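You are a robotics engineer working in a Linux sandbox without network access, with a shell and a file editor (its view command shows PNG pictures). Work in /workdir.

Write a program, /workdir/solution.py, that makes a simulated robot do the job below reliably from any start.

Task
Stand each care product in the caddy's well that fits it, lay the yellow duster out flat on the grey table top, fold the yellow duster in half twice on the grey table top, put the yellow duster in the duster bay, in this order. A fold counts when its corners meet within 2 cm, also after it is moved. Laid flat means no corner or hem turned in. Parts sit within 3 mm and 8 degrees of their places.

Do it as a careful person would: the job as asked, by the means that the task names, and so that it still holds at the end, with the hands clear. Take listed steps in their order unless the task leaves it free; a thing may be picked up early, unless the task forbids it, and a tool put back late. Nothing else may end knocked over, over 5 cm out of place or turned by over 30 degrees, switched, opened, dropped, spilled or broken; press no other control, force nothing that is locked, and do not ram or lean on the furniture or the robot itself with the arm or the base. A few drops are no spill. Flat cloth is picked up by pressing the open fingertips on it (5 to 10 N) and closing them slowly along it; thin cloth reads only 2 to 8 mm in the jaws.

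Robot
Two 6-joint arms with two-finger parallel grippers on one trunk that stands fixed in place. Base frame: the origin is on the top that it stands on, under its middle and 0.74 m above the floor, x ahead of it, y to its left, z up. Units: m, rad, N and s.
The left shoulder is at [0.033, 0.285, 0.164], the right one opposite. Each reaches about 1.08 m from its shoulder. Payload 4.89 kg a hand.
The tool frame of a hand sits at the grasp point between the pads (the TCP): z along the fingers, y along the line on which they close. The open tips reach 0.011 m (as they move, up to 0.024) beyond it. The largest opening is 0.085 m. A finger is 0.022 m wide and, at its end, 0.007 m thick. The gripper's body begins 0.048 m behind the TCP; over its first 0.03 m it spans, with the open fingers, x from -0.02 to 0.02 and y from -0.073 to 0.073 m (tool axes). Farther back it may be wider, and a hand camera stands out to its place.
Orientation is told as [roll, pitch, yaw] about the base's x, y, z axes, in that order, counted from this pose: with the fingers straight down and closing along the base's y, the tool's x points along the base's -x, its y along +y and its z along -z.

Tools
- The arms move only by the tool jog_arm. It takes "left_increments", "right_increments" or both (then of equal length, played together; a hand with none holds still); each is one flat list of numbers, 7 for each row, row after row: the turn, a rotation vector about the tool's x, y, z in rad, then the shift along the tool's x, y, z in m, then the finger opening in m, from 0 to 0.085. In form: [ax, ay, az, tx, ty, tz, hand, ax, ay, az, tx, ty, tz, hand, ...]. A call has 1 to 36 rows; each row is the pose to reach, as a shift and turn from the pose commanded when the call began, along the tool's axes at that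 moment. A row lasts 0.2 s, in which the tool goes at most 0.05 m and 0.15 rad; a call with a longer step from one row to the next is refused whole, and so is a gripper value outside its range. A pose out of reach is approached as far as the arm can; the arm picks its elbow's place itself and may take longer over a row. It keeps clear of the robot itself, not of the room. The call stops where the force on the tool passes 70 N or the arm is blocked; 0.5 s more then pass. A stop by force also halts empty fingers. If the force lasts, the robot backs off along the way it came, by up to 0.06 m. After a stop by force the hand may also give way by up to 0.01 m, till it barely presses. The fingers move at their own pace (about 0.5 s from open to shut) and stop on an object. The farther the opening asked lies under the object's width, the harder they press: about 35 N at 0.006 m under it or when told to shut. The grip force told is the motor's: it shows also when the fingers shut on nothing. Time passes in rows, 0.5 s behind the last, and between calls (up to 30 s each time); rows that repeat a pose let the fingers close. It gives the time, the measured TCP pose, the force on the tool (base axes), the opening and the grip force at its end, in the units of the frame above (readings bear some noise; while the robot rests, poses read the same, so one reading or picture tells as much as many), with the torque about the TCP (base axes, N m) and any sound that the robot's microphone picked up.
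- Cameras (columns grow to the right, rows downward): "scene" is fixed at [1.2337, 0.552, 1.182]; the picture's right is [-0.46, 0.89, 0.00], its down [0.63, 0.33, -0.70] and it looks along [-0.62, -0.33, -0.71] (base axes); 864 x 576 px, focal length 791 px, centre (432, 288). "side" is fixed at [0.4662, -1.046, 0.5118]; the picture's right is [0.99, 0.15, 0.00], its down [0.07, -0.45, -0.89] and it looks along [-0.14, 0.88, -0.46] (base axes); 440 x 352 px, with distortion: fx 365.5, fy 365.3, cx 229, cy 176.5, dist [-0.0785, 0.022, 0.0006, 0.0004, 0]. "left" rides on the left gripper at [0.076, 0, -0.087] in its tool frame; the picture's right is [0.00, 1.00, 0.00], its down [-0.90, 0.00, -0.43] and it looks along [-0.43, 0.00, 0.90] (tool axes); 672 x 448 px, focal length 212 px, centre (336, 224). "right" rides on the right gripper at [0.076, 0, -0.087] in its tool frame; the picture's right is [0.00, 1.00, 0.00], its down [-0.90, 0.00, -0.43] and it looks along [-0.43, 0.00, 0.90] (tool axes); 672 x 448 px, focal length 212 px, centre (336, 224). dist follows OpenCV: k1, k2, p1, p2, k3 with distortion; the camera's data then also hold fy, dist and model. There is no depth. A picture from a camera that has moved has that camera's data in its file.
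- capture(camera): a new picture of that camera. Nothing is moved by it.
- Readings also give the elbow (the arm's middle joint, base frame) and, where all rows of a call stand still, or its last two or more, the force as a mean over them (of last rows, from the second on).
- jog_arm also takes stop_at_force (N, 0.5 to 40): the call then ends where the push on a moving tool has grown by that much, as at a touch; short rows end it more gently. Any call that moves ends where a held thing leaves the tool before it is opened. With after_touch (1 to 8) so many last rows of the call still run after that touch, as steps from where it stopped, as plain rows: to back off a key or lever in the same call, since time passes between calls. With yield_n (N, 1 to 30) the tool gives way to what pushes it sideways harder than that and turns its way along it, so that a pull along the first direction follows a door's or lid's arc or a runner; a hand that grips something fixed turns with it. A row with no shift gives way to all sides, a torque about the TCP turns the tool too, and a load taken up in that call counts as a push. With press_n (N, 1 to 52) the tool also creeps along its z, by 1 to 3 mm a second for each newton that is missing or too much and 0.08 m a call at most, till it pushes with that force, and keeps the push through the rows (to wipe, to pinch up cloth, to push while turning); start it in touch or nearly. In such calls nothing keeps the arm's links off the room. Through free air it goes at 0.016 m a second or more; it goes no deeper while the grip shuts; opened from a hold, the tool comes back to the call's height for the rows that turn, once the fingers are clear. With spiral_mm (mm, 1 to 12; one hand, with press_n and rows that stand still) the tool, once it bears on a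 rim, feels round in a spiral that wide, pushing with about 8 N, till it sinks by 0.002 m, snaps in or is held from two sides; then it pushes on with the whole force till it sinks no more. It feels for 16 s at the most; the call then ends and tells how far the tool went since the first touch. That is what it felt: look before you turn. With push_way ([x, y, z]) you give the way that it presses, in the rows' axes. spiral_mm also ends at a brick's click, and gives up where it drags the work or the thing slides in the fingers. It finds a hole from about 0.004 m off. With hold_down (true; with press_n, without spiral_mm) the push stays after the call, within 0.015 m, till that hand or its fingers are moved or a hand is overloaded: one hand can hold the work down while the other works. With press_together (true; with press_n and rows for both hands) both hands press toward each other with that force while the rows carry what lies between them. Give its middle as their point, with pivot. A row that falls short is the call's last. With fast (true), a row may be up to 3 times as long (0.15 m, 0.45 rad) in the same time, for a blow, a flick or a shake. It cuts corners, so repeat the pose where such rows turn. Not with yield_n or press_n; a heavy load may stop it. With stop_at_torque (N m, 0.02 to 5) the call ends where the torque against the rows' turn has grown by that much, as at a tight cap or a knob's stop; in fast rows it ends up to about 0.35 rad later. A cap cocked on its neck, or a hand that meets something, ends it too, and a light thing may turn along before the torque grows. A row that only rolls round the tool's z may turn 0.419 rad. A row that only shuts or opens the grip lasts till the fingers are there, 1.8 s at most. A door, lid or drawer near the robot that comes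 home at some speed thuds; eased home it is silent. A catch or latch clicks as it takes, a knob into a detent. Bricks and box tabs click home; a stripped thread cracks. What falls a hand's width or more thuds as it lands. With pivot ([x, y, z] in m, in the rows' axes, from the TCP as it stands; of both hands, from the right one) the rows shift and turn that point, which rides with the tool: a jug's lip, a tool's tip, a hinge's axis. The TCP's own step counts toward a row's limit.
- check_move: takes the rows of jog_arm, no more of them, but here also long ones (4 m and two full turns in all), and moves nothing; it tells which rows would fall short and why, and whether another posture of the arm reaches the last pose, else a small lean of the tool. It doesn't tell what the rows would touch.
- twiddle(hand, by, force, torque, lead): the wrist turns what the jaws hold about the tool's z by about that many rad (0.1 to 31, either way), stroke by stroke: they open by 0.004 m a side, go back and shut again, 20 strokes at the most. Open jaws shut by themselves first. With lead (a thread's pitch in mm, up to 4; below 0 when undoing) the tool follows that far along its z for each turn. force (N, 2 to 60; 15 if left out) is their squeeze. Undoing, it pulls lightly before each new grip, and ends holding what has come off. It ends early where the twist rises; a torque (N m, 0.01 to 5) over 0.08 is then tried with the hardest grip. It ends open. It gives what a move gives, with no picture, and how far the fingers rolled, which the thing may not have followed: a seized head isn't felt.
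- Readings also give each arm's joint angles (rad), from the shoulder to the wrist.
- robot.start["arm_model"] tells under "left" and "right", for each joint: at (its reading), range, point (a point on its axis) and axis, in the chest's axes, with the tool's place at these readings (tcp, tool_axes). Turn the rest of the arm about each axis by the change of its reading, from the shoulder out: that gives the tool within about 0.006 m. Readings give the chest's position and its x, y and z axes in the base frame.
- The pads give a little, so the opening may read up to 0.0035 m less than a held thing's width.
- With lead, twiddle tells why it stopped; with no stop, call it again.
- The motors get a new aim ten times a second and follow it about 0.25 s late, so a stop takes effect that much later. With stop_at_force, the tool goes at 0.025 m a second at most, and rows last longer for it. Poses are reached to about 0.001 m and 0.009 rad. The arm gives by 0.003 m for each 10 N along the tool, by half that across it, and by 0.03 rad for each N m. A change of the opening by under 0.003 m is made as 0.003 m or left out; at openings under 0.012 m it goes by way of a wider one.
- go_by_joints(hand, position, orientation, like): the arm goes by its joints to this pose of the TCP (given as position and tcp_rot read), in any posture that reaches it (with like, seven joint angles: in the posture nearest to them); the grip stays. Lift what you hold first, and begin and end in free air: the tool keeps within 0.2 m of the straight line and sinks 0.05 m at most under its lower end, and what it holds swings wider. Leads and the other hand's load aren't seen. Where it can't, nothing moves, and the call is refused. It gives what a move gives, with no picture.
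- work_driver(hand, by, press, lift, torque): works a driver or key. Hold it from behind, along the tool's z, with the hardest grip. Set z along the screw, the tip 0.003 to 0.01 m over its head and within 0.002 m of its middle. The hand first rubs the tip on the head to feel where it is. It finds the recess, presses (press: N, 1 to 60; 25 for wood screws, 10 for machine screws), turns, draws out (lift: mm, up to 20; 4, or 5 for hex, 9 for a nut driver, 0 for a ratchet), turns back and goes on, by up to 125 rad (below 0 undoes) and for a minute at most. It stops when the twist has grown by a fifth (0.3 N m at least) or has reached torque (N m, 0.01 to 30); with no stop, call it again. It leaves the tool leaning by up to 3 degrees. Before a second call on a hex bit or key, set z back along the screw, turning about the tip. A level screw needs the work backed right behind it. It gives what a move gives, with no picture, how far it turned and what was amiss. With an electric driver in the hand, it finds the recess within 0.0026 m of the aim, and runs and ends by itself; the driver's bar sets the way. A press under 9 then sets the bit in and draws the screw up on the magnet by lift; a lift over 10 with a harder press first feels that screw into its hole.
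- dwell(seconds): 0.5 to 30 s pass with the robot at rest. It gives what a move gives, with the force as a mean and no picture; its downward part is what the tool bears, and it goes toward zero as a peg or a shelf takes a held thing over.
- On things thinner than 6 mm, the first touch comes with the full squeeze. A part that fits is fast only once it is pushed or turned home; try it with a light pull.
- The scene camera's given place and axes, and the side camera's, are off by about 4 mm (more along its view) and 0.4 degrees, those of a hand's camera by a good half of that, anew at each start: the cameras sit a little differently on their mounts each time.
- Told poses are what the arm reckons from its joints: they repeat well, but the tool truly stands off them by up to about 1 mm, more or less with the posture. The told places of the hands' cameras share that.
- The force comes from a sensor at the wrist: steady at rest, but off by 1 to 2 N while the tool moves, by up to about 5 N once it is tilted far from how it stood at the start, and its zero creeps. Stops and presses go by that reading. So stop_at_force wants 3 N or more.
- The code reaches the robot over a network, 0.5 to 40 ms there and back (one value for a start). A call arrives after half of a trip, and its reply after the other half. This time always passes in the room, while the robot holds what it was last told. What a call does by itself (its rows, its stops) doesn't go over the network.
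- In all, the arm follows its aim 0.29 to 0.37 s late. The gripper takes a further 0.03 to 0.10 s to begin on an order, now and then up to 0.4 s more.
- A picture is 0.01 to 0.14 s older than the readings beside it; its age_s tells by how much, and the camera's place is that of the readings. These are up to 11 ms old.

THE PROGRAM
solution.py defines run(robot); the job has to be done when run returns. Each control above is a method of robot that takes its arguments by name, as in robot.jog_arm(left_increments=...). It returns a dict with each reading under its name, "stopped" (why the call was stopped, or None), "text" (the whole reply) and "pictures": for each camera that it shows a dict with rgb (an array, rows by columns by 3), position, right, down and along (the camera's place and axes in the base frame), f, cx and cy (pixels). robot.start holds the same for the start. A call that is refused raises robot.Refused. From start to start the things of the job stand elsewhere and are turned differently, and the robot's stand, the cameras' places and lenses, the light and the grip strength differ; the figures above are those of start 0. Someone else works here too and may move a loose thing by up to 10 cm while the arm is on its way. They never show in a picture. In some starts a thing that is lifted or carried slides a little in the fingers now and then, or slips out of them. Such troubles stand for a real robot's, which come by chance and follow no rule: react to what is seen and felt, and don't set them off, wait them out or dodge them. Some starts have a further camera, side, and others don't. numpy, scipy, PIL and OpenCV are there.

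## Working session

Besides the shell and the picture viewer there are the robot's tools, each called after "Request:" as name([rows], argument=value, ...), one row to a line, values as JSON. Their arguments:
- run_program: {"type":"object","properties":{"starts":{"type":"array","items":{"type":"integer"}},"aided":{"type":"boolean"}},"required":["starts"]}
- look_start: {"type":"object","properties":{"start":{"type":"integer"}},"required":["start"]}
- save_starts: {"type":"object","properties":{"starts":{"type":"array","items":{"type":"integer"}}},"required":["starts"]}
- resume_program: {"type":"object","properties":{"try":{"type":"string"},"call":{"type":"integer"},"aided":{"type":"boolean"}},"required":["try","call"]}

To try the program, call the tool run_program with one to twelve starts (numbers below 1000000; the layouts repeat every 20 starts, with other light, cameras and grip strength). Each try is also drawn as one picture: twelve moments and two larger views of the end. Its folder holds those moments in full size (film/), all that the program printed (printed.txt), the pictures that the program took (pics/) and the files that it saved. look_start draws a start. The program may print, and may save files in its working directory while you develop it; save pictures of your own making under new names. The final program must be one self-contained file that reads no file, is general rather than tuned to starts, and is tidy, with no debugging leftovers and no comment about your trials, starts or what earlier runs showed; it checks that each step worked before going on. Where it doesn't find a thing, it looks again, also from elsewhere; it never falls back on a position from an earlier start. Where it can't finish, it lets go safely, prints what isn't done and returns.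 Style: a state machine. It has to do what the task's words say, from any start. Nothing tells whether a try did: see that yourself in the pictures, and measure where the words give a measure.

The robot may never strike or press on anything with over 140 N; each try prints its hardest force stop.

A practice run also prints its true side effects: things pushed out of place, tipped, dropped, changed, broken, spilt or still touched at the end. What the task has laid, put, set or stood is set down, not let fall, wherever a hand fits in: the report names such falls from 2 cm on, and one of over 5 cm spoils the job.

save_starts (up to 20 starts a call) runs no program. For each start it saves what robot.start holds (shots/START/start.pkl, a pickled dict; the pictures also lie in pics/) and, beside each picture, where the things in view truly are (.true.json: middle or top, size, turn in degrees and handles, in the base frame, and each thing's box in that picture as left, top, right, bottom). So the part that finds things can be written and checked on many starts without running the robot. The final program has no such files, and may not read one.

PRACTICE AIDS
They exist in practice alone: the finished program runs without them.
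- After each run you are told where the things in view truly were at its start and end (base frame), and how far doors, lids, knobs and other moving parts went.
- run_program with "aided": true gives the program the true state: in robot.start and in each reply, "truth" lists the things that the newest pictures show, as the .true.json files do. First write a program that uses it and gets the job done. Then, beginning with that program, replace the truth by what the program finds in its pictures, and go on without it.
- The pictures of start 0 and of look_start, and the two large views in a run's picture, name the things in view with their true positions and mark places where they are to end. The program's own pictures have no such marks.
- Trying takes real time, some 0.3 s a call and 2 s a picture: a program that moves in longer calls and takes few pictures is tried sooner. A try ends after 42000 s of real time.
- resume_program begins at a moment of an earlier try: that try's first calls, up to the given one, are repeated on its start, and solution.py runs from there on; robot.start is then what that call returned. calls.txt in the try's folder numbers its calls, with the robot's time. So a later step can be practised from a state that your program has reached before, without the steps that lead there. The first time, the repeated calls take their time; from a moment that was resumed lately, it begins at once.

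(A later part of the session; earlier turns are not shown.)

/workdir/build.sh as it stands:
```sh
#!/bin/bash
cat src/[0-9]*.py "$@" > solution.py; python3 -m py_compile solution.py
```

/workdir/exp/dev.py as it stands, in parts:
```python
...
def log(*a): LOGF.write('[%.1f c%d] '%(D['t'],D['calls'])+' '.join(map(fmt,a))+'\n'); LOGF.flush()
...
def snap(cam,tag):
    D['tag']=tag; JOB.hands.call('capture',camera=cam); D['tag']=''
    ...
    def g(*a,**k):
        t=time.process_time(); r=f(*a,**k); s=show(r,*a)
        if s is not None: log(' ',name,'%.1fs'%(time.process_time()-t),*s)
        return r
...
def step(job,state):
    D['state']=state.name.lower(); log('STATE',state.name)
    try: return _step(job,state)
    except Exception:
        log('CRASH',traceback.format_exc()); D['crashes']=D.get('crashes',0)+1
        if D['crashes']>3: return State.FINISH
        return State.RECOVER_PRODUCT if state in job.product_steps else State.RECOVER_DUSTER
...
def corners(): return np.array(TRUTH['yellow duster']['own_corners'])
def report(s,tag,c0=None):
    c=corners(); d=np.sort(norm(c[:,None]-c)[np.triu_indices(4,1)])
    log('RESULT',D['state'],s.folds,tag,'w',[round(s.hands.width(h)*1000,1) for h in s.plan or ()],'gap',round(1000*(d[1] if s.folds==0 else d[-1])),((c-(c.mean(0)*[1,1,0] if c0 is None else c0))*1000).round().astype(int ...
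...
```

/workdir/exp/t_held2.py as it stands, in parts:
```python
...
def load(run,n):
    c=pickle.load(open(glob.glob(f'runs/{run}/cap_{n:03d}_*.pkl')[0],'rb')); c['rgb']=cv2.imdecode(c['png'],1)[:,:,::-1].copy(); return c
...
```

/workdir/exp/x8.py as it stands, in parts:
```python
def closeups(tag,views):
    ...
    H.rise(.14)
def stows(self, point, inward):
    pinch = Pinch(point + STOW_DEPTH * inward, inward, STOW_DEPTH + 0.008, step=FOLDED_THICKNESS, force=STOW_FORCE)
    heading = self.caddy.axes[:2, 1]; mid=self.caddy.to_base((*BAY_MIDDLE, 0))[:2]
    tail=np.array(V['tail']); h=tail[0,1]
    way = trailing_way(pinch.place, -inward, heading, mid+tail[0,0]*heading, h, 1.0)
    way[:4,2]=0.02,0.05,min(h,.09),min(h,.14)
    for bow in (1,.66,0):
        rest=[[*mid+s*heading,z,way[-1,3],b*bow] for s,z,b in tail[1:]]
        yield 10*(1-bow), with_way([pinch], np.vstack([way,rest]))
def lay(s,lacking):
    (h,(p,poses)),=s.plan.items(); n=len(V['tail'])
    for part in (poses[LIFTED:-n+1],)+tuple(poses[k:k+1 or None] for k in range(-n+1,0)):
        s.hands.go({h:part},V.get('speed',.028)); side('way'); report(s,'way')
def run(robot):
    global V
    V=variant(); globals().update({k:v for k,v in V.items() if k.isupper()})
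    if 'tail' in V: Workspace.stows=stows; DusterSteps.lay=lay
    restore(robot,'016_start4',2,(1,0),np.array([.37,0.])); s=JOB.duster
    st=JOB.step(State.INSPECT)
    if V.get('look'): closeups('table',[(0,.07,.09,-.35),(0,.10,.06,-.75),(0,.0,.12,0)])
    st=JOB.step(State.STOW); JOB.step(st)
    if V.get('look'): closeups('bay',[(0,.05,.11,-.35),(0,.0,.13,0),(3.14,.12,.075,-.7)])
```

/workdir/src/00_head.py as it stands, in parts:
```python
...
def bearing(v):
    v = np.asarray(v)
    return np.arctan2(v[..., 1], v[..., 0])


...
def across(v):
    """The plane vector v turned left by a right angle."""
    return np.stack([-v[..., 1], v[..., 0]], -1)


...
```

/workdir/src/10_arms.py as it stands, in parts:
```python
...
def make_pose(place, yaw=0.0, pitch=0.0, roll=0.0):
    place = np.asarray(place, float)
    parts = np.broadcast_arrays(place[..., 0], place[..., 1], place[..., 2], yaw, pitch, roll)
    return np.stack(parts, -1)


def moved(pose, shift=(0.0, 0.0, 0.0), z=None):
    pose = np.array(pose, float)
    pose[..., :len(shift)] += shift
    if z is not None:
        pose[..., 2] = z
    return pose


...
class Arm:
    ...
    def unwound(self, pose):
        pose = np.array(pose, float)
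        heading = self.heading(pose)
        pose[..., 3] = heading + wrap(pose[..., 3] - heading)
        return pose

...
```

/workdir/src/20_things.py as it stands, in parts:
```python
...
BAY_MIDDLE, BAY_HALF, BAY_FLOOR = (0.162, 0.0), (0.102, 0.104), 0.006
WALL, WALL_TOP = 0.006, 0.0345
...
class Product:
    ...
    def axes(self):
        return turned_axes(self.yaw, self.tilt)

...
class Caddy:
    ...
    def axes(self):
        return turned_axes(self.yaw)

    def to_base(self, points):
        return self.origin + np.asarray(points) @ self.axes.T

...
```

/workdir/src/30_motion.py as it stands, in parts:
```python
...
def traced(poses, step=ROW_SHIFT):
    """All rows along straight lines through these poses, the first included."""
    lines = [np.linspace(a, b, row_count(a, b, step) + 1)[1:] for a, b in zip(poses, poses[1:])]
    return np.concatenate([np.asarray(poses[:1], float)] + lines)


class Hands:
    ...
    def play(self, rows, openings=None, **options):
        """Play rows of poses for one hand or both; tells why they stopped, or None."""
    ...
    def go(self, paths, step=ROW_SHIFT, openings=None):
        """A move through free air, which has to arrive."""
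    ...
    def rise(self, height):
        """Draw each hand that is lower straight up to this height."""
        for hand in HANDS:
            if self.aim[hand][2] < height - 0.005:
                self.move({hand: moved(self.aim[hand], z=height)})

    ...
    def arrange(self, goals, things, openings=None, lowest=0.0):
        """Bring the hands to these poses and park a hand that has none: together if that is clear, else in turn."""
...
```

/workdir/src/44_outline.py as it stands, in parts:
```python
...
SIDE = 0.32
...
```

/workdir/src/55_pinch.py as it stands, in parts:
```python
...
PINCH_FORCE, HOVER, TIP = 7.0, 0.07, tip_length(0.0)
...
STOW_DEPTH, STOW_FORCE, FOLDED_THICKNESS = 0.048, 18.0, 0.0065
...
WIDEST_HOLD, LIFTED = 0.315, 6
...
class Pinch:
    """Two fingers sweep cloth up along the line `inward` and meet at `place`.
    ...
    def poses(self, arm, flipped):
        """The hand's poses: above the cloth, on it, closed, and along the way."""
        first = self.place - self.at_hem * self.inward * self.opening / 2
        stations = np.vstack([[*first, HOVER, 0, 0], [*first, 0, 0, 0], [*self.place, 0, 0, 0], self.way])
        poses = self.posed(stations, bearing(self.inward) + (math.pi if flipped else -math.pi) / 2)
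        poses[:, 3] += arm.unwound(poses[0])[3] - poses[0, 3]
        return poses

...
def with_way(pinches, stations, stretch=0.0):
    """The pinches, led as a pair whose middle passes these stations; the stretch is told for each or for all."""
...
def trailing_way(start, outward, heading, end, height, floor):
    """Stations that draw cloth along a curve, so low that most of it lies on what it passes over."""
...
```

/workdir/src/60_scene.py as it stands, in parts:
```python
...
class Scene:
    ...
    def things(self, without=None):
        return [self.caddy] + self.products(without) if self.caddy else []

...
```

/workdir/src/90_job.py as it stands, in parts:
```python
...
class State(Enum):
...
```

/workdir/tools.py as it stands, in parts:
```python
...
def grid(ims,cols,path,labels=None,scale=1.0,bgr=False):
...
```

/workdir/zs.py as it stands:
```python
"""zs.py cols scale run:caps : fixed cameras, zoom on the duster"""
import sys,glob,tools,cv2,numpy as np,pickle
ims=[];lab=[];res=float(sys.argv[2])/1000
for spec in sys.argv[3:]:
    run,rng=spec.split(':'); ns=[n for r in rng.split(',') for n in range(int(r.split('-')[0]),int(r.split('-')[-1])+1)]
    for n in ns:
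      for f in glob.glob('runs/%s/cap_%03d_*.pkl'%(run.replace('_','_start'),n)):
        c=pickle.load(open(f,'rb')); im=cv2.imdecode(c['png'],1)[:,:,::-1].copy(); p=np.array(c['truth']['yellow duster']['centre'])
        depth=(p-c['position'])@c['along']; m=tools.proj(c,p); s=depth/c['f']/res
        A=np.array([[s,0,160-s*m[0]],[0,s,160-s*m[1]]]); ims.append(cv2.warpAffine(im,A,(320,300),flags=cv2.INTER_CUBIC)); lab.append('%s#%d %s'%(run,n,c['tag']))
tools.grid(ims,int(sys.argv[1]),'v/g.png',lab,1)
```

View /workdir/v/h.png

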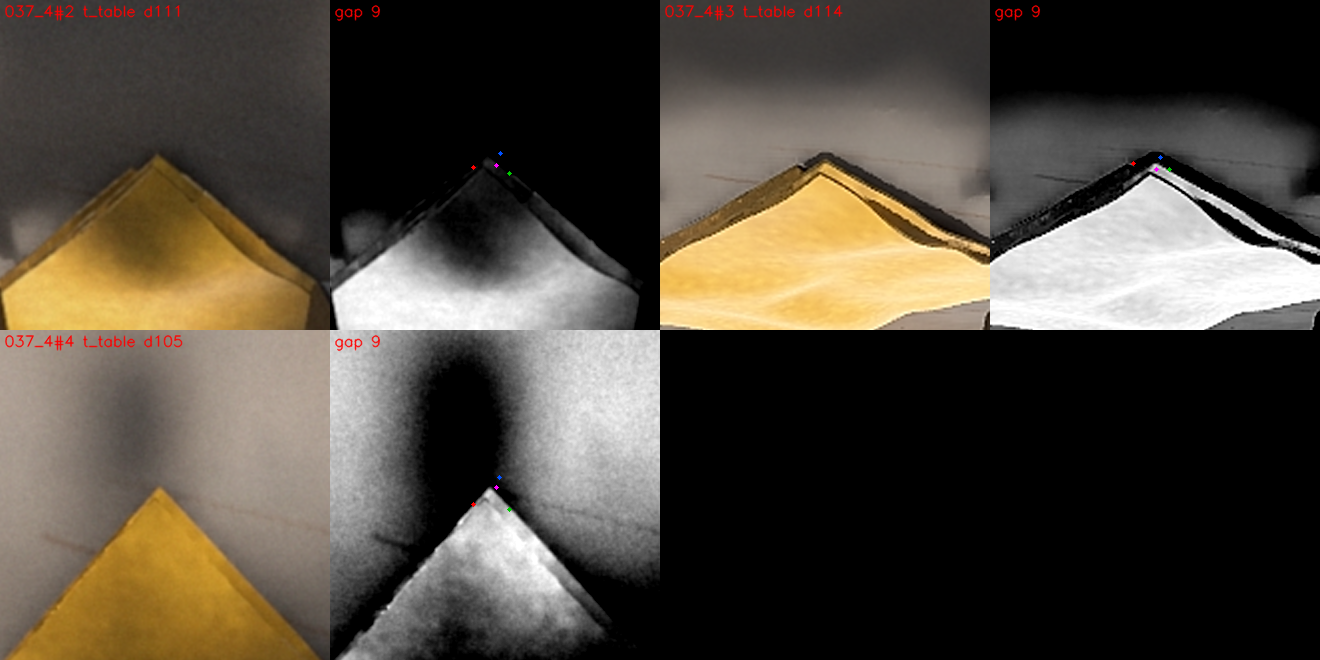

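View /workdir/v/g.png

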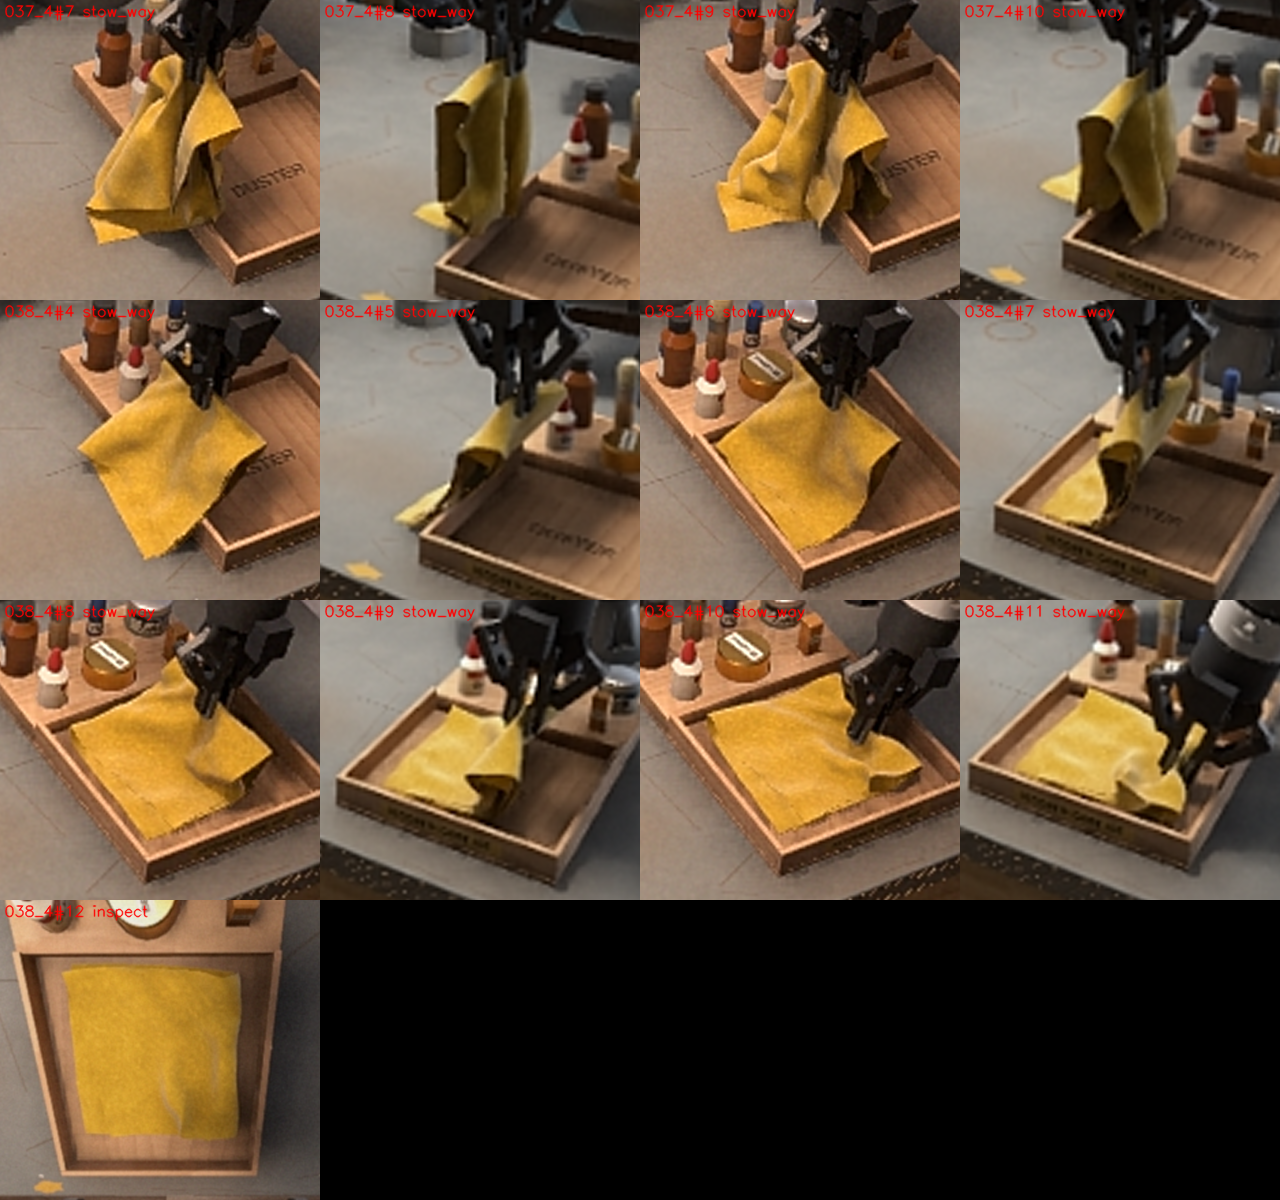

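```bash
cd /workdir; python3 - <<'E'
s=open('exp/x8.py').read()
i=s.index('def stows'); j=s.index('def run')
s=s[:i]+'''def stows(self, point, inward):
    toward=np.sign((corners().mean(0)[:2]-point)@across(inward))*across(inward); off=V.get('off',0)
    pinch = Pinch(point + STOW_DEPTH * inward+off*toward, inward, STOW_DEPTH + 0.008, step=FOLDED_THICKNESS, force=STOW_FORCE)
    heading = self.caddy.axes[:2, 1]
    end = self.caddy.to_base((*BAY_MIDDLE, 0))[:2] + (SIDE / 4 - 0.02) * heading+V.get('keep',1)*off*np.sign(toward@across(inward))*across(-heading)
    way = trailing_way(pinch.place, -inward, heading, end, WALL_TOP + V.get('high',0.025), BAY_FLOOR + 0.003)
    for bow in (0.45, 0.3, 0.0):
        way[-2:, 4] = 0.5 * bow, bow
        yield 10 * (0.45 - bow), with_way([pinch], way)
def lay(s,lacking):
    (h,(p,poses)),=s.plan.items(); report(s,'lifted')
    for part in (poses[LIFTED:LIFTED+2],poses[LIFTED+2:LIFTED+4],poses[LIFTED+4:LIFTED+6],poses[LIFTED+6:]):
        s.hands.go({h:part},V.get('speed',.028)); snap('side','way'); report(s,'way')
'''+s[j:].replace("if 'tail' in V: ","").replace("2,(1,0),","2,V.get('side',(1,0)),")
open('exp/x8.py','w').write(s)
E
cat > exp/queue.txt <<'E'
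side=(0,1)
side=(0,1),STOW_DEPTH=.034,STOW_FORCE=7,FOLDED_THICKNESS=.005
off=.025
E
./build.sh exp/dev.py exp/res.py exp/x8.py; cat > exp/out.sh <<'E'
for r in "$@"; do echo == $r; grep -h -E "VARIANT|RESULT|FOLDED|trouble|CRASH|PRINT" runs/${r}_start*/log.txt | cut -c1-220; ls runs/${r}_start* | grep cap_ | tr '\n' ' ' | sed 's/cap_//g;s/.pkl//g'; echo; done; python3 exp/t_stow.py "$@"; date
E
```

```text
(no output)
```

Request:
resume_program(try="031_start4", call=268, aided=true)

```text
start 4: the program ran to its end; ended at 497 s after 20 calls; force stops 0; side effects: none; picture: runs/039_start4/film.png
truly, at the start (base frame, m): oak oil bottle middle [0.12, -0.176, 0.053], turned -69.0 degrees; touch-up paint pot middle [0.313, -0.306, 0.03], turned 118.0 degrees; wax brush middle [0.2, -0.114, 0.053], turned 82.0 degrees; scratch pen middle [0.252, -0.201, 0.038], turned 115.0 degrees; beeswax tin middle [0.453, -0.138, 0.022], turned -169.0 degrees; glue bottle middle [0.37, -0.071, 0.044], turned 171.0 degrees; wax filler stick middle [0.487, -0.249, 0.03], turned 126.0 degrees; yellow duster middle [0.343, 0.08, 0.019], its own corners [[0.348, -0.016, 0.001], [0.301, 0.112, 0.004], [0.386, 0.199, 0.001], [0.392, 0.011, 0.001]], 28% lying open; grey table top top [0.25, 0.1, 0.0], turned 90.0 degrees; duster bay top [0.442, 0.43, 0.006], turned 90.0 degrees; oak caddy middle [0.385, 0.43, 0.017], turned 90.0 degrees
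truly, at the end (base frame, m): oak oil bottle middle [0.251, 0.35, 0.059], turned -68.0 degrees; touch-up paint pot middle [0.254, 0.507, 0.036], turned 88.0 degrees; wax brush middle [0.243, 0.404, 0.059], turned 172.0 degrees; scratch pen middle [0.243, 0.449, 0.044], turned 85.0 degrees; beeswax tin middle [0.301, 0.43, 0.028], turned -168.0 degrees; glue bottle middle [0.311, 0.356, 0.05], turned 169.0 degrees; wax filler stick middle [0.312, 0.504, 0.036], turned 90.0 degrees; yellow duster middle [0.45, 0.435, 0.012], its own corners [[0.374, 0.356, 0.007], [0.388, 0.355, 0.01], [0.407, 0.327, 0.02], [0.373, 0.365, 0.01]], 27% lying open; grey table top top [0.25, 0.1, 0.0], turned 90.0 degrees; duster bay top [0.442, 0.43, 0.006], turned 90.0 degrees; oak caddy middle [0.385, 0.43, 0.017], turned 90.0 degrees
The fold is not true, so the duster is opened again.
```

Request:
resume_program(try="031_start4", call=268, aided=true)

```text
start 4: the program ran to its end; ended at 498 s after 20 calls; force stops 0; side effects: none; picture: runs/040_start4/film.png
truly, at the start (base frame, m): oak oil bottle middle [0.12, -0.176, 0.053], turned -69.0 degrees; touch-up paint pot middle [0.313, -0.306, 0.03], turned 118.0 degrees; wax brush middle [0.2, -0.114, 0.053], turned 82.0 degrees; scratch pen middle [0.252, -0.201, 0.038], turned 115.0 degrees; beeswax tin middle [0.453, -0.138, 0.022], turned -169.0 degrees; glue bottle middle [0.37, -0.071, 0.044], turned 171.0 degrees; wax filler stick middle [0.487, -0.249, 0.03], turned 126.0 degrees; yellow duster middle [0.343, 0.08, 0.019], its own corners [[0.348, -0.016, 0.001], [0.301, 0.112, 0.004], [0.386, 0.199, 0.001], [0.392, 0.011, 0.001]], 28% lying open; grey table top top [0.25, 0.1, 0.0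], turned 90.0 degrees; duster bay top [0.442, 0.43, 0.006], turned 90.0 degrees; oak caddy middle [0.385, 0.43, 0.017], turned 90.0 degrees
truly, at the end (base frame, m): oak oil bottle middle [0.251, 0.35, 0.059], turned -68.0 degrees; touch-up paint pot middle [0.254, 0.507, 0.036], turned 88.0 degrees; wax brush middle [0.243, 0.404, 0.059], turned 172.0 degrees; scratch pen middle [0.243, 0.449, 0.044], turned 85.0 degrees; beeswax tin middle [0.301, 0.43, 0.028], turned -168.0 degrees; glue bottle middle [0.311, 0.356, 0.05], turned 169.0 degrees; wax filler stick middle [0.312, 0.504, 0.036], turned 90.0 degrees; yellow duster middle [0.444, 0.39, 0.017], its own corners [[0.372, 0.341, 0.031], [0.465, 0.267, 0.001], [0.472, 0.265, 0.001], [0.368, 0.361, 0.018]], 30% lying open; grey table top top [0.25, 0.1, 0.0], turned 90.0 degrees; duster bay top [0.442, 0.43, 0.006], turned 90.0 degrees; oak caddy middle [0.385, 0.43, 0.017], turned 90.0 degrees
The fold is not true, so the duster is opened again.
```

Request:
resume_program(try="031_start4", call=268, aided=true)

```text
start 4: the program ran to its end; ended at 501 s after 20 calls; force stops 0; side effects: none; picture: runs/041_start4/film.png
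truly, at the start (base frame, m): oak oil bottle middle [0.12, -0.176, 0.053], turned -69.0 degrees; touch-up paint pot middle [0.313, -0.306, 0.03], turned 118.0 degrees; wax brush middle [0.2, -0.114, 0.053], turned 82.0 degrees; scratch pen middle [0.252, -0.201, 0.038], turned 115.0 degrees; beeswax tin middle [0.453, -0.138, 0.022], turned -169.0 degrees; glue bottle middle [0.37, -0.071, 0.044], turned 171.0 degrees; wax filler stick middle [0.487, -0.249, 0.03], turned 126.0 degrees; yellow duster middle [0.343, 0.08, 0.019], its own corners [[0.348, -0.016, 0.001], [0.301, 0.112, 0.004], [0.386, 0.199, 0.001], [0.392, 0.011, 0.001]], 28% lying open; grey table top top [0.25, 0.1, 0.0], turned 90.0 degrees; duster bay top [0.442, 0.43, 0.006], turned 90.0 degrees; oak caddy middle [0.385, 0.43, 0.017], turned 90.0 degrees
truly, at the end (base frame, m): oak oil bottle middle [0.251, 0.35, 0.059], turned -68.0 degrees; touch-up paint pot middle [0.254, 0.507, 0.036], turned 88.0 degrees; wax brush middle [0.243, 0.404, 0.059], turned 172.0 degrees; scratch pen middle [0.243, 0.449, 0.044], turned 85.0 degrees; beeswax tin middle [0.301, 0.43, 0.028], turned -168.0 degrees; glue bottle middle [0.311, 0.356, 0.05], turned 169.0 degrees; wax filler stick middle [0.312, 0.504, 0.036], turned 90.0 degrees; yellow duster middle [0.449, 0.42, 0.011], its own corners [[0.539, 0.352, 0.01], [0.533, 0.35, 0.01], [0.537, 0.352, 0.007], [0.534, 0.37, 0.013]], 26% lying open; grey table top top [0.25, 0.1, 0.0], turned 90.0 degrees; duster bay top [0.442, 0.43, 0.006], turned 90.0 degrees; oak caddy middle [0.385, 0.43, 0.017], turned 90.0 degrees
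```

```bash
cd /workdir; bash exp/out.sh 039 040 041
```

```text
== 039
[0.0 c0] VARIANT side=(0,1)
[475.2 c2] FOLDED? 2 True gap 9 [[-3.5, -2.0, 0.25], [-0.5, 5.0, -0.75], [5.5, -2.0, -1.75], [-1.5, -1.0, 2.25]]
[483.8 c7] RESULT stow 2 pinched w [6.8] gap 12 [[8, -15, 0], [9, -15, 0], [9, -15, 0], [9, -8, 1]]
[485.5 c8] RESULT stow 2 lifted w [4.8] gap 16 [[-4, 0, 4], [2, 2, 2], [6, -7, 1], [-2, 6, 6]]
[486.6 c10] RESULT stow 2 way w [4.8] gap 17 [[-4, 1, 4], [3, 2, 2], [4, -8, 1], [-1, 6, 6]]
[487.7 c12] RESULT stow 2 way w [4.8] gap 17 [[-4, 1, 4], [2, 1, 2], [4, -8, 1], [-1, 7, 6]]
[489.2 c14] RESULT stow 2 way w [4.8] gap 17 [[-5, 1, 4], [2, 2, 2], [5, -9, 1], [-2, 7, 6]]
[492.2 c16] RESULT stow 2 way w [5.3] gap 54 [[-12, 7, 8], [2, 5, 11], [20, -26, 20], [-12, 16, 10]]
[496.3 c20] FOLDED? 2 False gap 52 [[-11.5, 5.25, -4.75], [2.5, 4.25, -1.75], [21.5, -23.75, 8.25], [-12.5, 14.25, -1.75]]
[496.3 c20] PRINT The fold is not true, so the duster is opened again.
001_inspect 002_stow 003_stow_pinched 004_stow_way 005_stow_way 006_stow_way 007_stow_way 008_inspect 
== 040
[0.0 c0] VARIANT side=(0,1),STOW_DEPTH=.034,STOW_FORCE=7,FOLDED_THICKNESS=.005
[475.2 c2] FOLDED? 2 True gap 9 [[-3.5, -2.0, 0.25], [-0.5, 5.0, -0.75], [5.5, -2.0, -1.75], [-1.5, -1.0, 2.25]]
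[483.8 c7] RESULT stow 2 pinched w [4.4] gap 20 [[4, -19, 0], [4, -19, 0], [4, -19, 0], [1, -4, 2]]
[485.5 c8] RESULT stow 2 lifted w [2.0] gap 93 [[-20, 23, 4], [16, -31, 5], [23, -37, 1], [-18, 46, 7]]
[486.6 c10] RESULT stow 2 way w [2.0] gap 135 [[-29, 44, 5], [22, -52, 5], [29, -58, 1], [-23, 66, 10]]
[487.8 c12] RESULT stow 2 way w [2.0] gap 146 [[-30, 50, 4], [23, -58, 5], [29, -64, 1], [-23, 72, 8]]
[489.3 c14] RESULT stow 2 way w [2.0] gap 145 [[-33, 48, 4], [25, -57, 5], [33, -61, 1], [-27, 71, 8]]
[492.2 c16] RESULT stow 2 way w [2.4] gap 143 [[-47, 34, 33], [45, -42, 1], [52, -44, 1], [-51, 53, 19]]
[497.3 c20] FOLDED? 2 False gap 143 [[-47.25, 32.5, 18.25], [45.75, -41.5, -11.75], [52.75, -43.5, -11.75], [-51.25, 52.5, 5.25]]
[497.3 c20] PRINT The fold is not true, so the duster is opened again.
001_inspect 002_stow 003_stow_pinched 004_stow_way 005_stow_way 006_stow_way 007_stow_way 008_inspect 
== 041
[0.0 c0] VARIANT off=.025
[475.2 c2] FOLDED? 2 True gap 9 [[-3.5, -2.0, 0.25], [-0.5, 5.0, -0.75], [5.5, -2.0, -1.75], [-1.5, -1.0, 2.25]]
[484.8 c7] RESULT stow 2 pinched w [11.2] gap 9 [[-14, 5, 0], [-13, 5, 0], [-14, 4, 0], [-10, 4, 0]]
[487.1 c8] RESULT stow 2 lifted w [11.2] gap 11 [[-6, -3, 3], [-4, 5, 2], [5, -1, 1], [5, 0, 5]]
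[489.0 c10] RESULT stow 2 way w [10.9] gap 10 [[-4, -5, 3], [-5, 3, 2], [5, 1, 1], [4, 1, 5]]
[490.6 c12] RESULT stow 2 way w [10.9] gap 10 [[0, -6, 3], [-5, 0, 2], [3, 3, 1], [3, 3, 5]]
[492.1 c14] RESULT stow 2 way w [10.9] gap 12 [[2, -6, 3], [-5, -2, 2], [2, 3, 1], [1, 6, 6]]
[495.9 c16] RESULT stow 2 way w [3.6] gap 22 [[3, -4, 10], [-2, -7, 10], [1, -5, 7], [-2, 15, 13]]
[500.3 c20] FOLDED? 2 False gap 20 [[3.25, -4.0, 0.0], [-2.75, -6.0, 0.0], [1.25, -4.0, -3.0], [-1.75, 14.0, 3.0]]
001_inspect 002_stow 003_stow_pinched 004_stow_way 005_stow_way 006_stow_way 007_stow_way 008_inspect 
039_start4   w 5.3 along [-2  5 -2 -1] side [ 6 -1 -3 -1] z [1 2 3 5] gap  9 -> along [-24   4   5  14] side [ 21   3 -12 -13] z [20 10  7 10] gap 52
040_start4   w 2.4 along [-2  5 -2 -1] side [ 5  0 -4 -2] z [1 2 3 5] gap  9 -> along [-43 -41  33  52] side [ 53  46 -47 -51] z [ 1  1 31 18] gap 143
041_start4   w 3.6 along [ 6 -2 -3 -1] side [ 0  5 -3 -1] z [1 2 3 5] gap  9 -> along [-4 -6 -4 14] side [-1  3 -3  2] z [ 7 10 10 13] gap 20
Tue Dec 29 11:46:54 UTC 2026
```

```bash
cd /workdir; python3 - <<'E'
s=open('exp/x8.py').read()
i=s.index('def lay'); j=s.index('def run')
s=s[:i]+'''def lay(s,lacking):
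    (h,(p,poses)),=s.plan.items(); report(s,'lifted')
    s.hands.go({h:poses[LIFTED:LIFTED+5]},.028); report(s,'way')
    rows=traced(list(poses[LIFTED+4:]),.012)[1:]
    for k in range(0,len(rows),3):
        s.hands.go({h:rows[k:k+3]}); snap('side','way'); report(s,'y%.3f z%.3f'%tuple(s.hands.aim[h][1:3]))
def stroke(length,force,back=.025,inside=.02):
    H=JOB.hands; s=JOB.duster; k=corners(); c=k[np.argmax(k[:,2])][:2]; hd=JOB.scene.caddy.axes[:2,1]
    w=np.sign((np.array(TRUTH['yellow duster']['centre'][:2])-c)@across(hd))*across(hd)
    p=c+back*hd+inside*w; pose=H.arm['left'].unwound(make_pose([*p,TIP+BAY_FLOOR+.012],bearing(hd)+math.pi/2*V.get('sy',1)))
    H.arrange({'left':moved(pose,(0,0,.05))},JOB.scene.things(),{'left':0.0}); H.go({'left':pose}); c0=corners(); s.plan={}
    H.play({'left':[pose]*V.get('wait',4)+[moved(pose,-hd*length*t) for t in (.25,.5,.75,1,1)]},press_n=force); report(s,'stroked',c0)
    H.rise(.08); report(s,'risen',c0); report(s,'now'); s.plan=None
'''+s[j:].replace("[(0,.05,.11,-.35),(0,.0,.13,0),(3.14,.12,.075,-.7)])","[(0,.07,.10,-.45),(-.78,.08,.10,-.45),(.78,.08,.10,-.45)])").replace("    if V.get('look'): closeups('table',[(0,.07,.09,-.35),(0,.10,.06,-.75),(0,.0,.12,0)])\n","")+'''    if V.get('stroke'): stroke(*V['stroke']); JOB.step(State.INSPECT)
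'''
open('exp/x8.py','w').write(s)
E
cat > exp/queue.txt <<'E'
look=1,stroke=(.012,3)
high=.05,stroke=(.012,6)
E
./build.sh exp/dev.py exp/res.py exp/x8.py
```

```text
(no output)
```

Request:
resume_program(try="031_start4", call=268, aided=true)

```text
start 4: the program crashed; ended at 524 s after 42 calls; force stops 0; side effects: none; picture: runs/042_start4/film.png
truly, at the start (base frame, m): oak oil bottle middle [0.12, -0.176, 0.053], turned -69.0 degrees; touch-up paint pot middle [0.313, -0.306, 0.03], turned 118.0 degrees; wax brush middle [0.2, -0.114, 0.053], turned 82.0 degrees; scratch pen middle [0.252, -0.201, 0.038], turned 115.0 degrees; beeswax tin middle [0.453, -0.138, 0.022], turned -169.0 degrees; glue bottle middle [0.37, -0.071, 0.044], turned 171.0 degrees; wax filler stick middle [0.487, -0.249, 0.03], turned 126.0 degrees; yellow duster middle [0.343, 0.08, 0.019], its own corners [[0.348, -0.016, 0.001], [0.301, 0.112, 0.004], [0.386, 0.199, 0.001], [0.392, 0.011, 0.001]], 28% lying open; grey table top top [0.25, 0.1, 0.0], turned 90.0 degrees; duster bay top [0.442, 0.43, 0.006], turned 90.0 degrees; oak caddy middle [0.385, 0.43, 0.017], turned 90.0 degrees
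truly, at the end (base frame, m): oak oil bottle middle [0.251, 0.35, 0.059], turned -68.0 degrees; touch-up paint pot middle [0.254, 0.507, 0.036], turned 88.0 degrees; wax brush middle [0.243, 0.404, 0.059], turned 172.0 degrees; scratch pen middle [0.243, 0.449, 0.044], turned 85.0 degrees; beeswax tin middle [0.301, 0.43, 0.028], turned -168.0 degrees; glue bottle middle [0.311, 0.356, 0.05], turned 169.0 degrees; yellow duster middle [0.435, 0.422, 0.011], its own corners [[0.506, 0.334, 0.011], [0.502, 0.335, 0.01], [0.508, 0.337, 0.007], [0.506, 0.353, 0.015]], 26% lying open; grey table top top [0.25, 0.1, 0.0], turned 90.0 degrees; duster bay top [0.442, 0.43, 0.006], turned 90.0 degrees; oak caddy middle [0.385, 0.43, 0.017], turned 90.0 degrees
Traceback (most recent call last):
  File "solution.py", line 2499, in run
    if V.get('stroke'): stroke(*V['stroke']); JOB.step(State.INSPECT)
                        ~~~~~~^^^^^^^^^^^^^^
  File "solution.py", line 2488, in stroke
    H.arrange({'left':moved(pose,(0,0,.05))},JOB.scene.things(),{'left':0.0}); H.go({'left':pose}); c0=corners(); s.plan={}
    ~~~~~~~~~^^^^^^^^^^^^^^^^^^^^^^^^^^^^^^^^^^^^^^^^^^^^^^^^^^^^^^^^^^^^^^^^
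  File "solution.py", line 642, in arrange
    self.travel(hand, goals[hand], things, openings[hand], lowest)
    ~~~~~~~~~~~^^^^^^^^^^^^^^^^^^^^^^^^^^^^^^^^^^^^^^^^^^^^^^^^^^^
  File "solution.py", line 617, in travel
    raise Trouble(f"no clear way for the {hand} hand")
<run_path>.Trouble: no clear way for the left hand
```

Request:
resume_program(try="031_start4", call=268, aided=true)

```text
start 4: the program ran to its end; ended at 529 s after 43 calls; force stops 0; side effects: none; picture: runs/043_start4/film.png
truly, at the start (base frame, m): oak oil bottle middle [0.12, -0.176, 0.053], turned -69.0 degrees; touch-up paint pot middle [0.313, -0.306, 0.03], turned 118.0 degrees; wax brush middle [0.2, -0.114, 0.053], turned 82.0 degrees; scratch pen middle [0.252, -0.201, 0.038], turned 115.0 degrees; beeswax tin middle [0.453, -0.138, 0.022], turned -169.0 degrees; glue bottle middle [0.37, -0.071, 0.044], turned 171.0 degrees; wax filler stick middle [0.487, -0.249, 0.03], turned 126.0 degrees; yellow duster middle [0.343, 0.08, 0.019], its own corners [[0.348, -0.016, 0.001], [0.301, 0.112, 0.004], [0.386, 0.199, 0.001], [0.392, 0.011, 0.001]], 28% lying open; grey table top top [0.25, 0.1, 0.0], turned 90.0 degrees; duster bay top [0.442, 0.43, 0.006], turned 90.0 degrees; oak caddy middle [0.385, 0.43, 0.017], turned 90.0 degrees
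truly, at the end (base frame, m): oak oil bottle middle [0.251, 0.35, 0.059], turned -68.0 degrees; touch-up paint pot middle [0.254, 0.507, 0.036], turned 88.0 degrees; wax brush middle [0.243, 0.404, 0.059], turned 172.0 degrees; scratch pen middle [0.243, 0.449, 0.044], turned 85.0 degrees; beeswax tin middle [0.301, 0.43, 0.028], turned -168.0 degrees; glue bottle middle [0.311, 0.356, 0.05], turned 169.0 degrees; wax filler stick middle [0.312, 0.504, 0.036], turned 90.0 degrees; yellow duster middle [0.438, 0.411, 0.011], its own corners [[0.509, 0.327, 0.012], [0.505, 0.327, 0.011], [0.51, 0.327, 0.007], [0.514, 0.344, 0.014]], 26% lying open; grey table top top [0.25, 0.1, 0.0], turned 90.0 degrees; duster bay top [0.442, 0.43, 0.006], turned 90.0 degrees; oak caddy middle [0.385, 0.43, 0.017], turned 90.0 degrees
```

```bash
cd /workdir; bash exp/out.sh 042 043
```

```text
== 042
[0.0 c0] VARIANT look=1,stroke=(.012,3)
[475.2 c2] FOLDED? 2 True gap 9 [[-3.5, -2.0, 0.25], [-0.5, 5.0, -0.75], [5.5, -2.0, -1.75], [-1.5, -1.0, 2.25]]
[485.6 c7] RESULT stow 2 pinched w [10.0] gap 10 [[-3, 0, -1], [-2, 0, -1], [-2, 0, 0], [4, 2, 0]]
[488.9 c8] RESULT stow 2 lifted w [9.5] gap 14 [[-7, -3, 3], [-4, 4, 2], [4, -2, 1], [7, 2, 6]]
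[492.1 c9] RESULT stow 2 way w [9.2] gap 15 [[1, -7, 4], [-5, -2, 2], [4, 2, 1], [1, 8, 6]]
[493.4 c11] RESULT stow 2 y0.167 z0.084 w [9.2] gap 15 [[1, -7, 4], [-5, -2, 2], [3, 2, 1], [0, 8, 6]]
[494.8 c13] RESULT stow 2 y0.198 z0.084 w [9.2] gap 15 [[2, -7, 4], [-4, -3, 2], [3, 2, 1], [0, 8, 6]]
[496.1 c15] RESULT stow 2 y0.234 z0.084 w [9.2] gap 16 [[2, -7, 4], [-5, -3, 2], [3, 2, 1], [-1, 9, 6]]
[497.4 c17] RESULT stow 2 y0.269 z0.084 w [9.2] gap 16 [[2, -8, 4], [-5, -4, 2], [3, 2, 1], [-1, 8, 6]]
[498.7 c19] RESULT stow 2 y0.304 z0.084 w [9.2] gap 16 [[2, -8, 4], [-4, -3, 2], [4, 2, 1], [0, 8, 6]]
[500.1 c21] RESULT stow 2 y0.336 z0.084 w [9.2] gap 18 [[2, -8, 4], [-4, -4, 2], [4, 1, 1], [0, 10, 6]]
[501.4 c23] RESULT stow 2 y0.368 z0.084 w [9.2] gap 19 [[2, -8, 4], [-4, -4, 2], [3, 0, 1], [-1, 11, 6]]
[502.7 c25] RESULT stow 2 y0.400 z0.085 w [9.2] gap 19 [[1, -7, 3], [-4, -4, 2], [4, 1, 1], [-2, 10, 11]]
[504.0 c27] RESULT stow 2 y0.432 z0.069 w [9.2] gap 34 [[1, -5, 13], [-5, -1, 8], [3, 4, 6], [0, 1, 40]]
[505.3 c29] RESULT stow 2 y0.464 z0.054 w [9.2] gap 13 [[0, -2, 43], [-3, -2, 38], [3, -1, 33], [-1, 4, 32]]
[506.7 c31] RESULT stow 2 y0.496 z0.038 w [9.2] gap 19 [[0, -6, 12], [-3, -5, 10], [2, -3, 7], [0, 13, 16]]
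[511.8 c35] FOLDED? 2 True gap 19 [[0.5, -5.75, 0.25], [-3.5, -4.75, -0.75], [2.5, -2.75, -3.75], [0.5, 13.25, 4.25]]
001_inspect 002_stow 003_stow_pinched 004_stow_way 005_stow_way 006_stow_way 007_stow_way 008_stow_way 009_stow_way 010_stow_way 011_stow_way 012_stow_way 013_stow_way 014_stow_way 015_inspect 016_inspect_bay 017_inspect_bay 018_inspect_bay 
== 043
[0.0 c0] VARIANT high=.05,stroke=(.012,6)
[475.2 c2] FOLDED? 2 True gap 9 [[-3.5, -2.0, 0.25], [-0.5, 5.0, -0.75], [5.5, -2.0, -1.75], [-1.5, -1.0, 2.25]]
[484.8 c7] RESULT stow 2 pinched w [10.9] gap 10 [[-4, 0, -1], [-3, 0, 0], [-3, 0, 0], [3, 2, 0]]
[487.2 c8] RESULT stow 2 lifted w [10.9] gap 15 [[-7, -4, 3], [-4, 4, 2], [3, -2, 1], [7, 1, 6]]
[490.5 c9] RESULT stow 2 way w [10.4] gap 16 [[1, -8, 4], [-5, -2, 2], [3, 2, 1], [2, 8, 6]]
[491.8 c11] RESULT stow 2 y0.167 z0.109 w [10.4] gap 16 [[1, -8, 4], [-5, -3, 2], [3, 2, 1], [2, 8, 6]]
[493.1 c13] RESULT stow 2 y0.199 z0.109 w [10.4] gap 17 [[2, -8, 4], [-5, -4, 2], [3, 2, 1], [1, 9, 6]]
[494.4 c15] RESULT stow 2 y0.234 z0.109 w [10.4] gap 17 [[1, -8, 4], [-5, -4, 2], [2, 2, 1], [1, 9, 6]]
[495.8 c17] RESULT stow 2 y0.269 z0.109 w [10.4] gap 17 [[2, -8, 4], [-5, -4, 2], [3, 2, 1], [1, 9, 6]]
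[497.1 c19] RESULT stow 2 y0.304 z0.109 w [10.4] gap 17 [[1, -8, 4], [-5, -3, 2], [2, 3, 1], [1, 9, 6]]
[498.4 c21] RESULT stow 2 y0.336 z0.109 w [10.4] gap 17 [[1, -8, 4], [-5, -4, 2], [2, 2, 1], [1, 9, 6]]
[499.7 c23] RESULT stow 2 y0.368 z0.109 w [10.4] gap 20 [[1, -9, 3], [-5, -4, 2], [3, 2, 1], [1, 11, 6]]
[501.0 c25] RESULT stow 2 y0.400 z0.110 w [10.4] gap 22 [[1, -9, 1], [-5, -4, 2], [3, 3, 1], [0, 10, 13]]
[502.4 c27] RESULT stow 2 y0.426 z0.090 w [10.0] gap 32 [[1, -7, 9], [-6, 1, 5], [2, 6, 4], [2, 1, 36]]
[503.7 c29] RESULT stow 2 y0.452 z0.071 w [10.0] gap 20 [[0, -2, 43], [-4, -1, 35], [2, -1, 23], [2, 4, 27]]
[505.0 c31] RESULT stow 2 y0.479 z0.051 w [10.0] gap 20 [[0, -4, 32], [-4, -4, 22], [2, -4, 14], [3, 11, 19]]
[506.1 c33] RESULT stow 2 y0.496 z0.038 w [10.0] gap 25 [[0, -8, 11], [-5, -6, 10], [1, -2, 7], [3, 16, 15]]
[512.0 c37] FOLDED? 2 True gap 25 [[0.25, -7.75, 0.0], [-4.75, -5.75, -1.0], [1.25, -2.75, -3.0], [3.25, 16.25, 4.0]]
[521.7 c40] RESULT inspect 2 stroked w [] gap 19 [[-1, -5, 3], [0, -7, 2], [-1, -10, 0], [0, -12, -2]]
[522.8 c41] RESULT inspect 2 risen w [] gap 19 [[-1, -5, 2], [0, -7, 2], [-1, -10, 0], [0, -12, -1]]
[522.8 c41] RESULT inspect 2 now w [] gap 19 [[-1, -4, 12], [-5, -4, 11], [0, -4, 7], [4, 13, 14]]
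[528.3 c43] FOLDED? 2 True gap 19 [[-0.5, -4.25, 1.0], [-4.5, -4.25, 0.0], [0.5, -4.25, -4.0], [4.5, 12.75, 3.0]]
001_inspect 002_stow 003_stow_pinched 004_stow_way 005_stow_way 006_stow_way 007_stow_way 008_stow_way 009_stow_way 010_stow_way 011_stow_way 012_stow_way 013_stow_way 014_stow_way 015_stow_way 016_inspect 017_inspect 
042_start4   w 9.2 along [ 5  0 -4 -2] side [-2  5 -2 -1] z [1 2 3 5] gap  9 -> along [-3 -5 -6 13] side [-2  4  0  0] z [ 7 10 11 15] gap 19
043_start4   w 10.0 along [ 5  0 -4 -2] side [-2  5 -2 -1] z [1 2 3 5] gap  9 -> along [-3 -6 -8 16] side [-1  5  0 -3] z [ 7  9 10 14] gap 25
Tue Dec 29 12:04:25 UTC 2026
```

```bash
cd /workdir; python3 zq.py 4 0.25 330 042_4:15-18; cp v/g.png v/h.png; python3 zs.py 4 0.9 042_4:4,9-15
```

```text
(no output)
```

View /workdir/v/h.png

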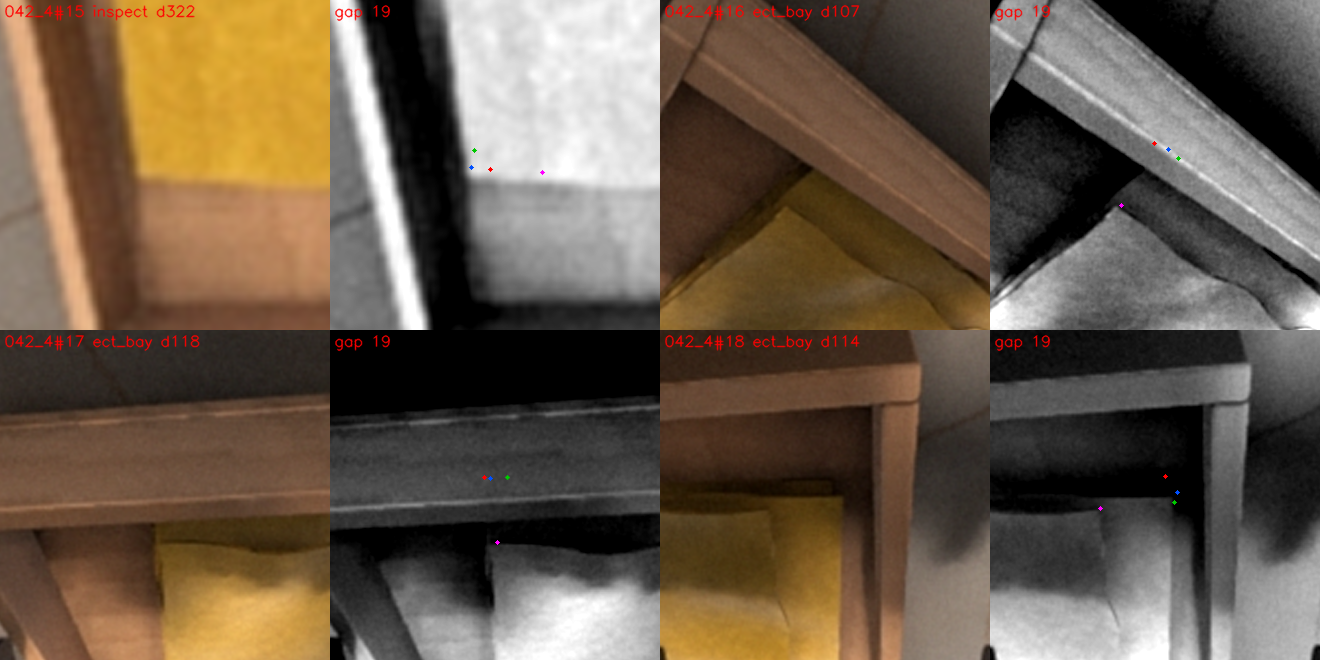

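View /workdir/v/g.png

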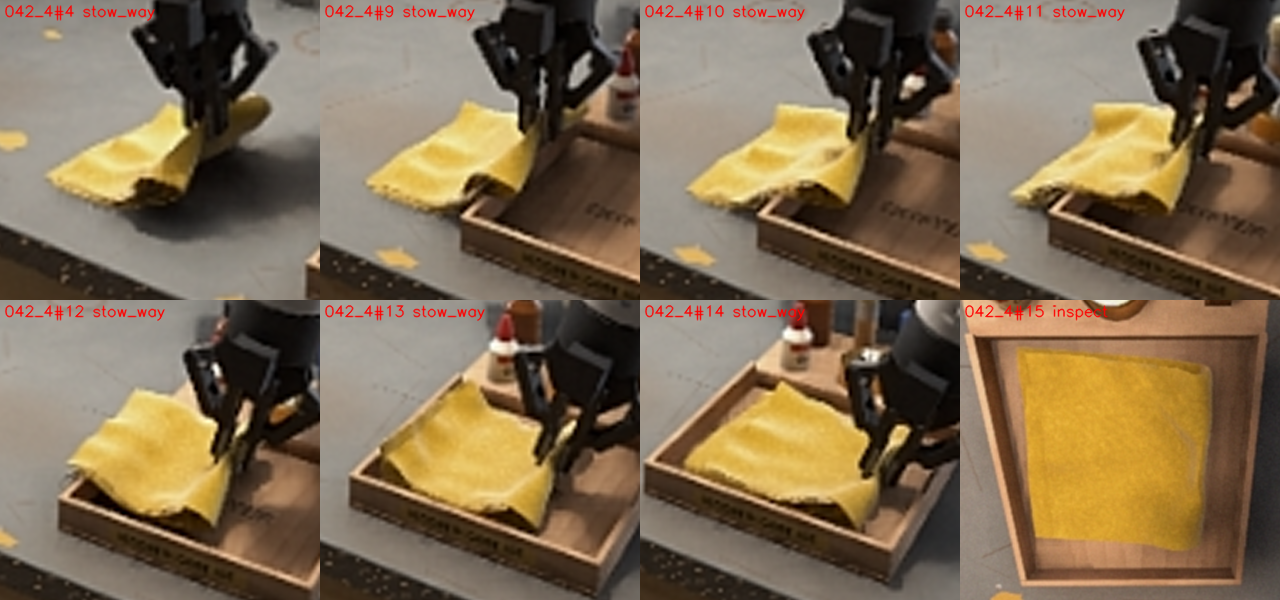

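```bash
cd /workdir; for r in 023 030 031 033; do ls runs/${r}_start4 | grep cap_ | tr '\n' ' ' | sed 's/cap_//g;s/.pkl//g'; echo; done; grep -h -E "RESULT stow" runs/023_start4/log.txt runs/030_start4/log.txt; cat > zg.py <<'E'
import sys,glob,tools,cv2,numpy as np,pickle
ims=[];lab=[]
for r in sys.argv[2:]:
  for f in sorted(glob.glob('runs/%s_start*/cap_*stow_[pl]*.pkl'%r)):
    c=pickle.load(open(f,'rb')); im=cv2.imdecode(c['png'],1)[:,:,::-1].copy(); m=np.array([336,245]); s=2.6
    A=np.array([[s,0,210-s*m[0]],[0,s,190-s*m[1]]]); im=cv2.warpAffine(im,A,(420,400),flags=cv2.INTER_CUBIC)
    ims.append((255*(im/255.)**.7).astype('u1')); lab.append('%s %s w%.1f'%(f[5:15],c['tag'][-8:],1000*c['widths'].get(c['cam'],0)))
tools.grid(ims,int(sys.argv[1]),'v/g.png',lab,1)
E
python3 zg.py 3 023 031 034 033 042
```

```text
001_inspect 002_fold 003_fold_pinched 004_fold_hanging 005_fold_laid 006_fold_laid 007_inspect 008_stow 009_stow_pinched 010_stow_hanging 011_stow_laid 012_inspect 
001_inspect 002_fold 003_fold_pinched 004_fold_pinched 005_fold_hanging 006_fold_laid 007_fold_laid 008_inspect 009_stow 010_stow_pinched 011_stow_hanging 012_stow_laid 013_inspect 
001_inspect 002_fold 003_fold_pinched 004_fold_pinched 005_fold_hanging 006_fold_laid 007_fold_laid 008_inspect 009_stow 010_stow_pinched 011_stow_hanging 012_stow_laid 013_inspect 
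001_inspect 002_stow 003_stow_pinched 004_stow_hanging 005_stow_laid 006_inspect 
[493.2 c30] RESULT stowed gap 10 [[0, -2, 9], [1, -3, 11], [3, 1, 13], [-3, 5, 7]]
[493.8 c22] RESULT stow 2 pinched w [12.1] gap 18 [[-2, -8, 0], [-2, -6, 0], [0, -4, 0], [-1, -8, 0]]
[495.8 c24] RESULT stow 2 hanging w [12.1] gap 20 [[-6, -2, 4], [5, -6, 3], [10, 0, 8], [-7, 9, 1]]
[500.5 c26] RESULT stow 2 laid w [12.1] gap 18 [[-5, -6, 10], [6, -3, 11], [5, 8, 16], [-6, 3, 7]]
```

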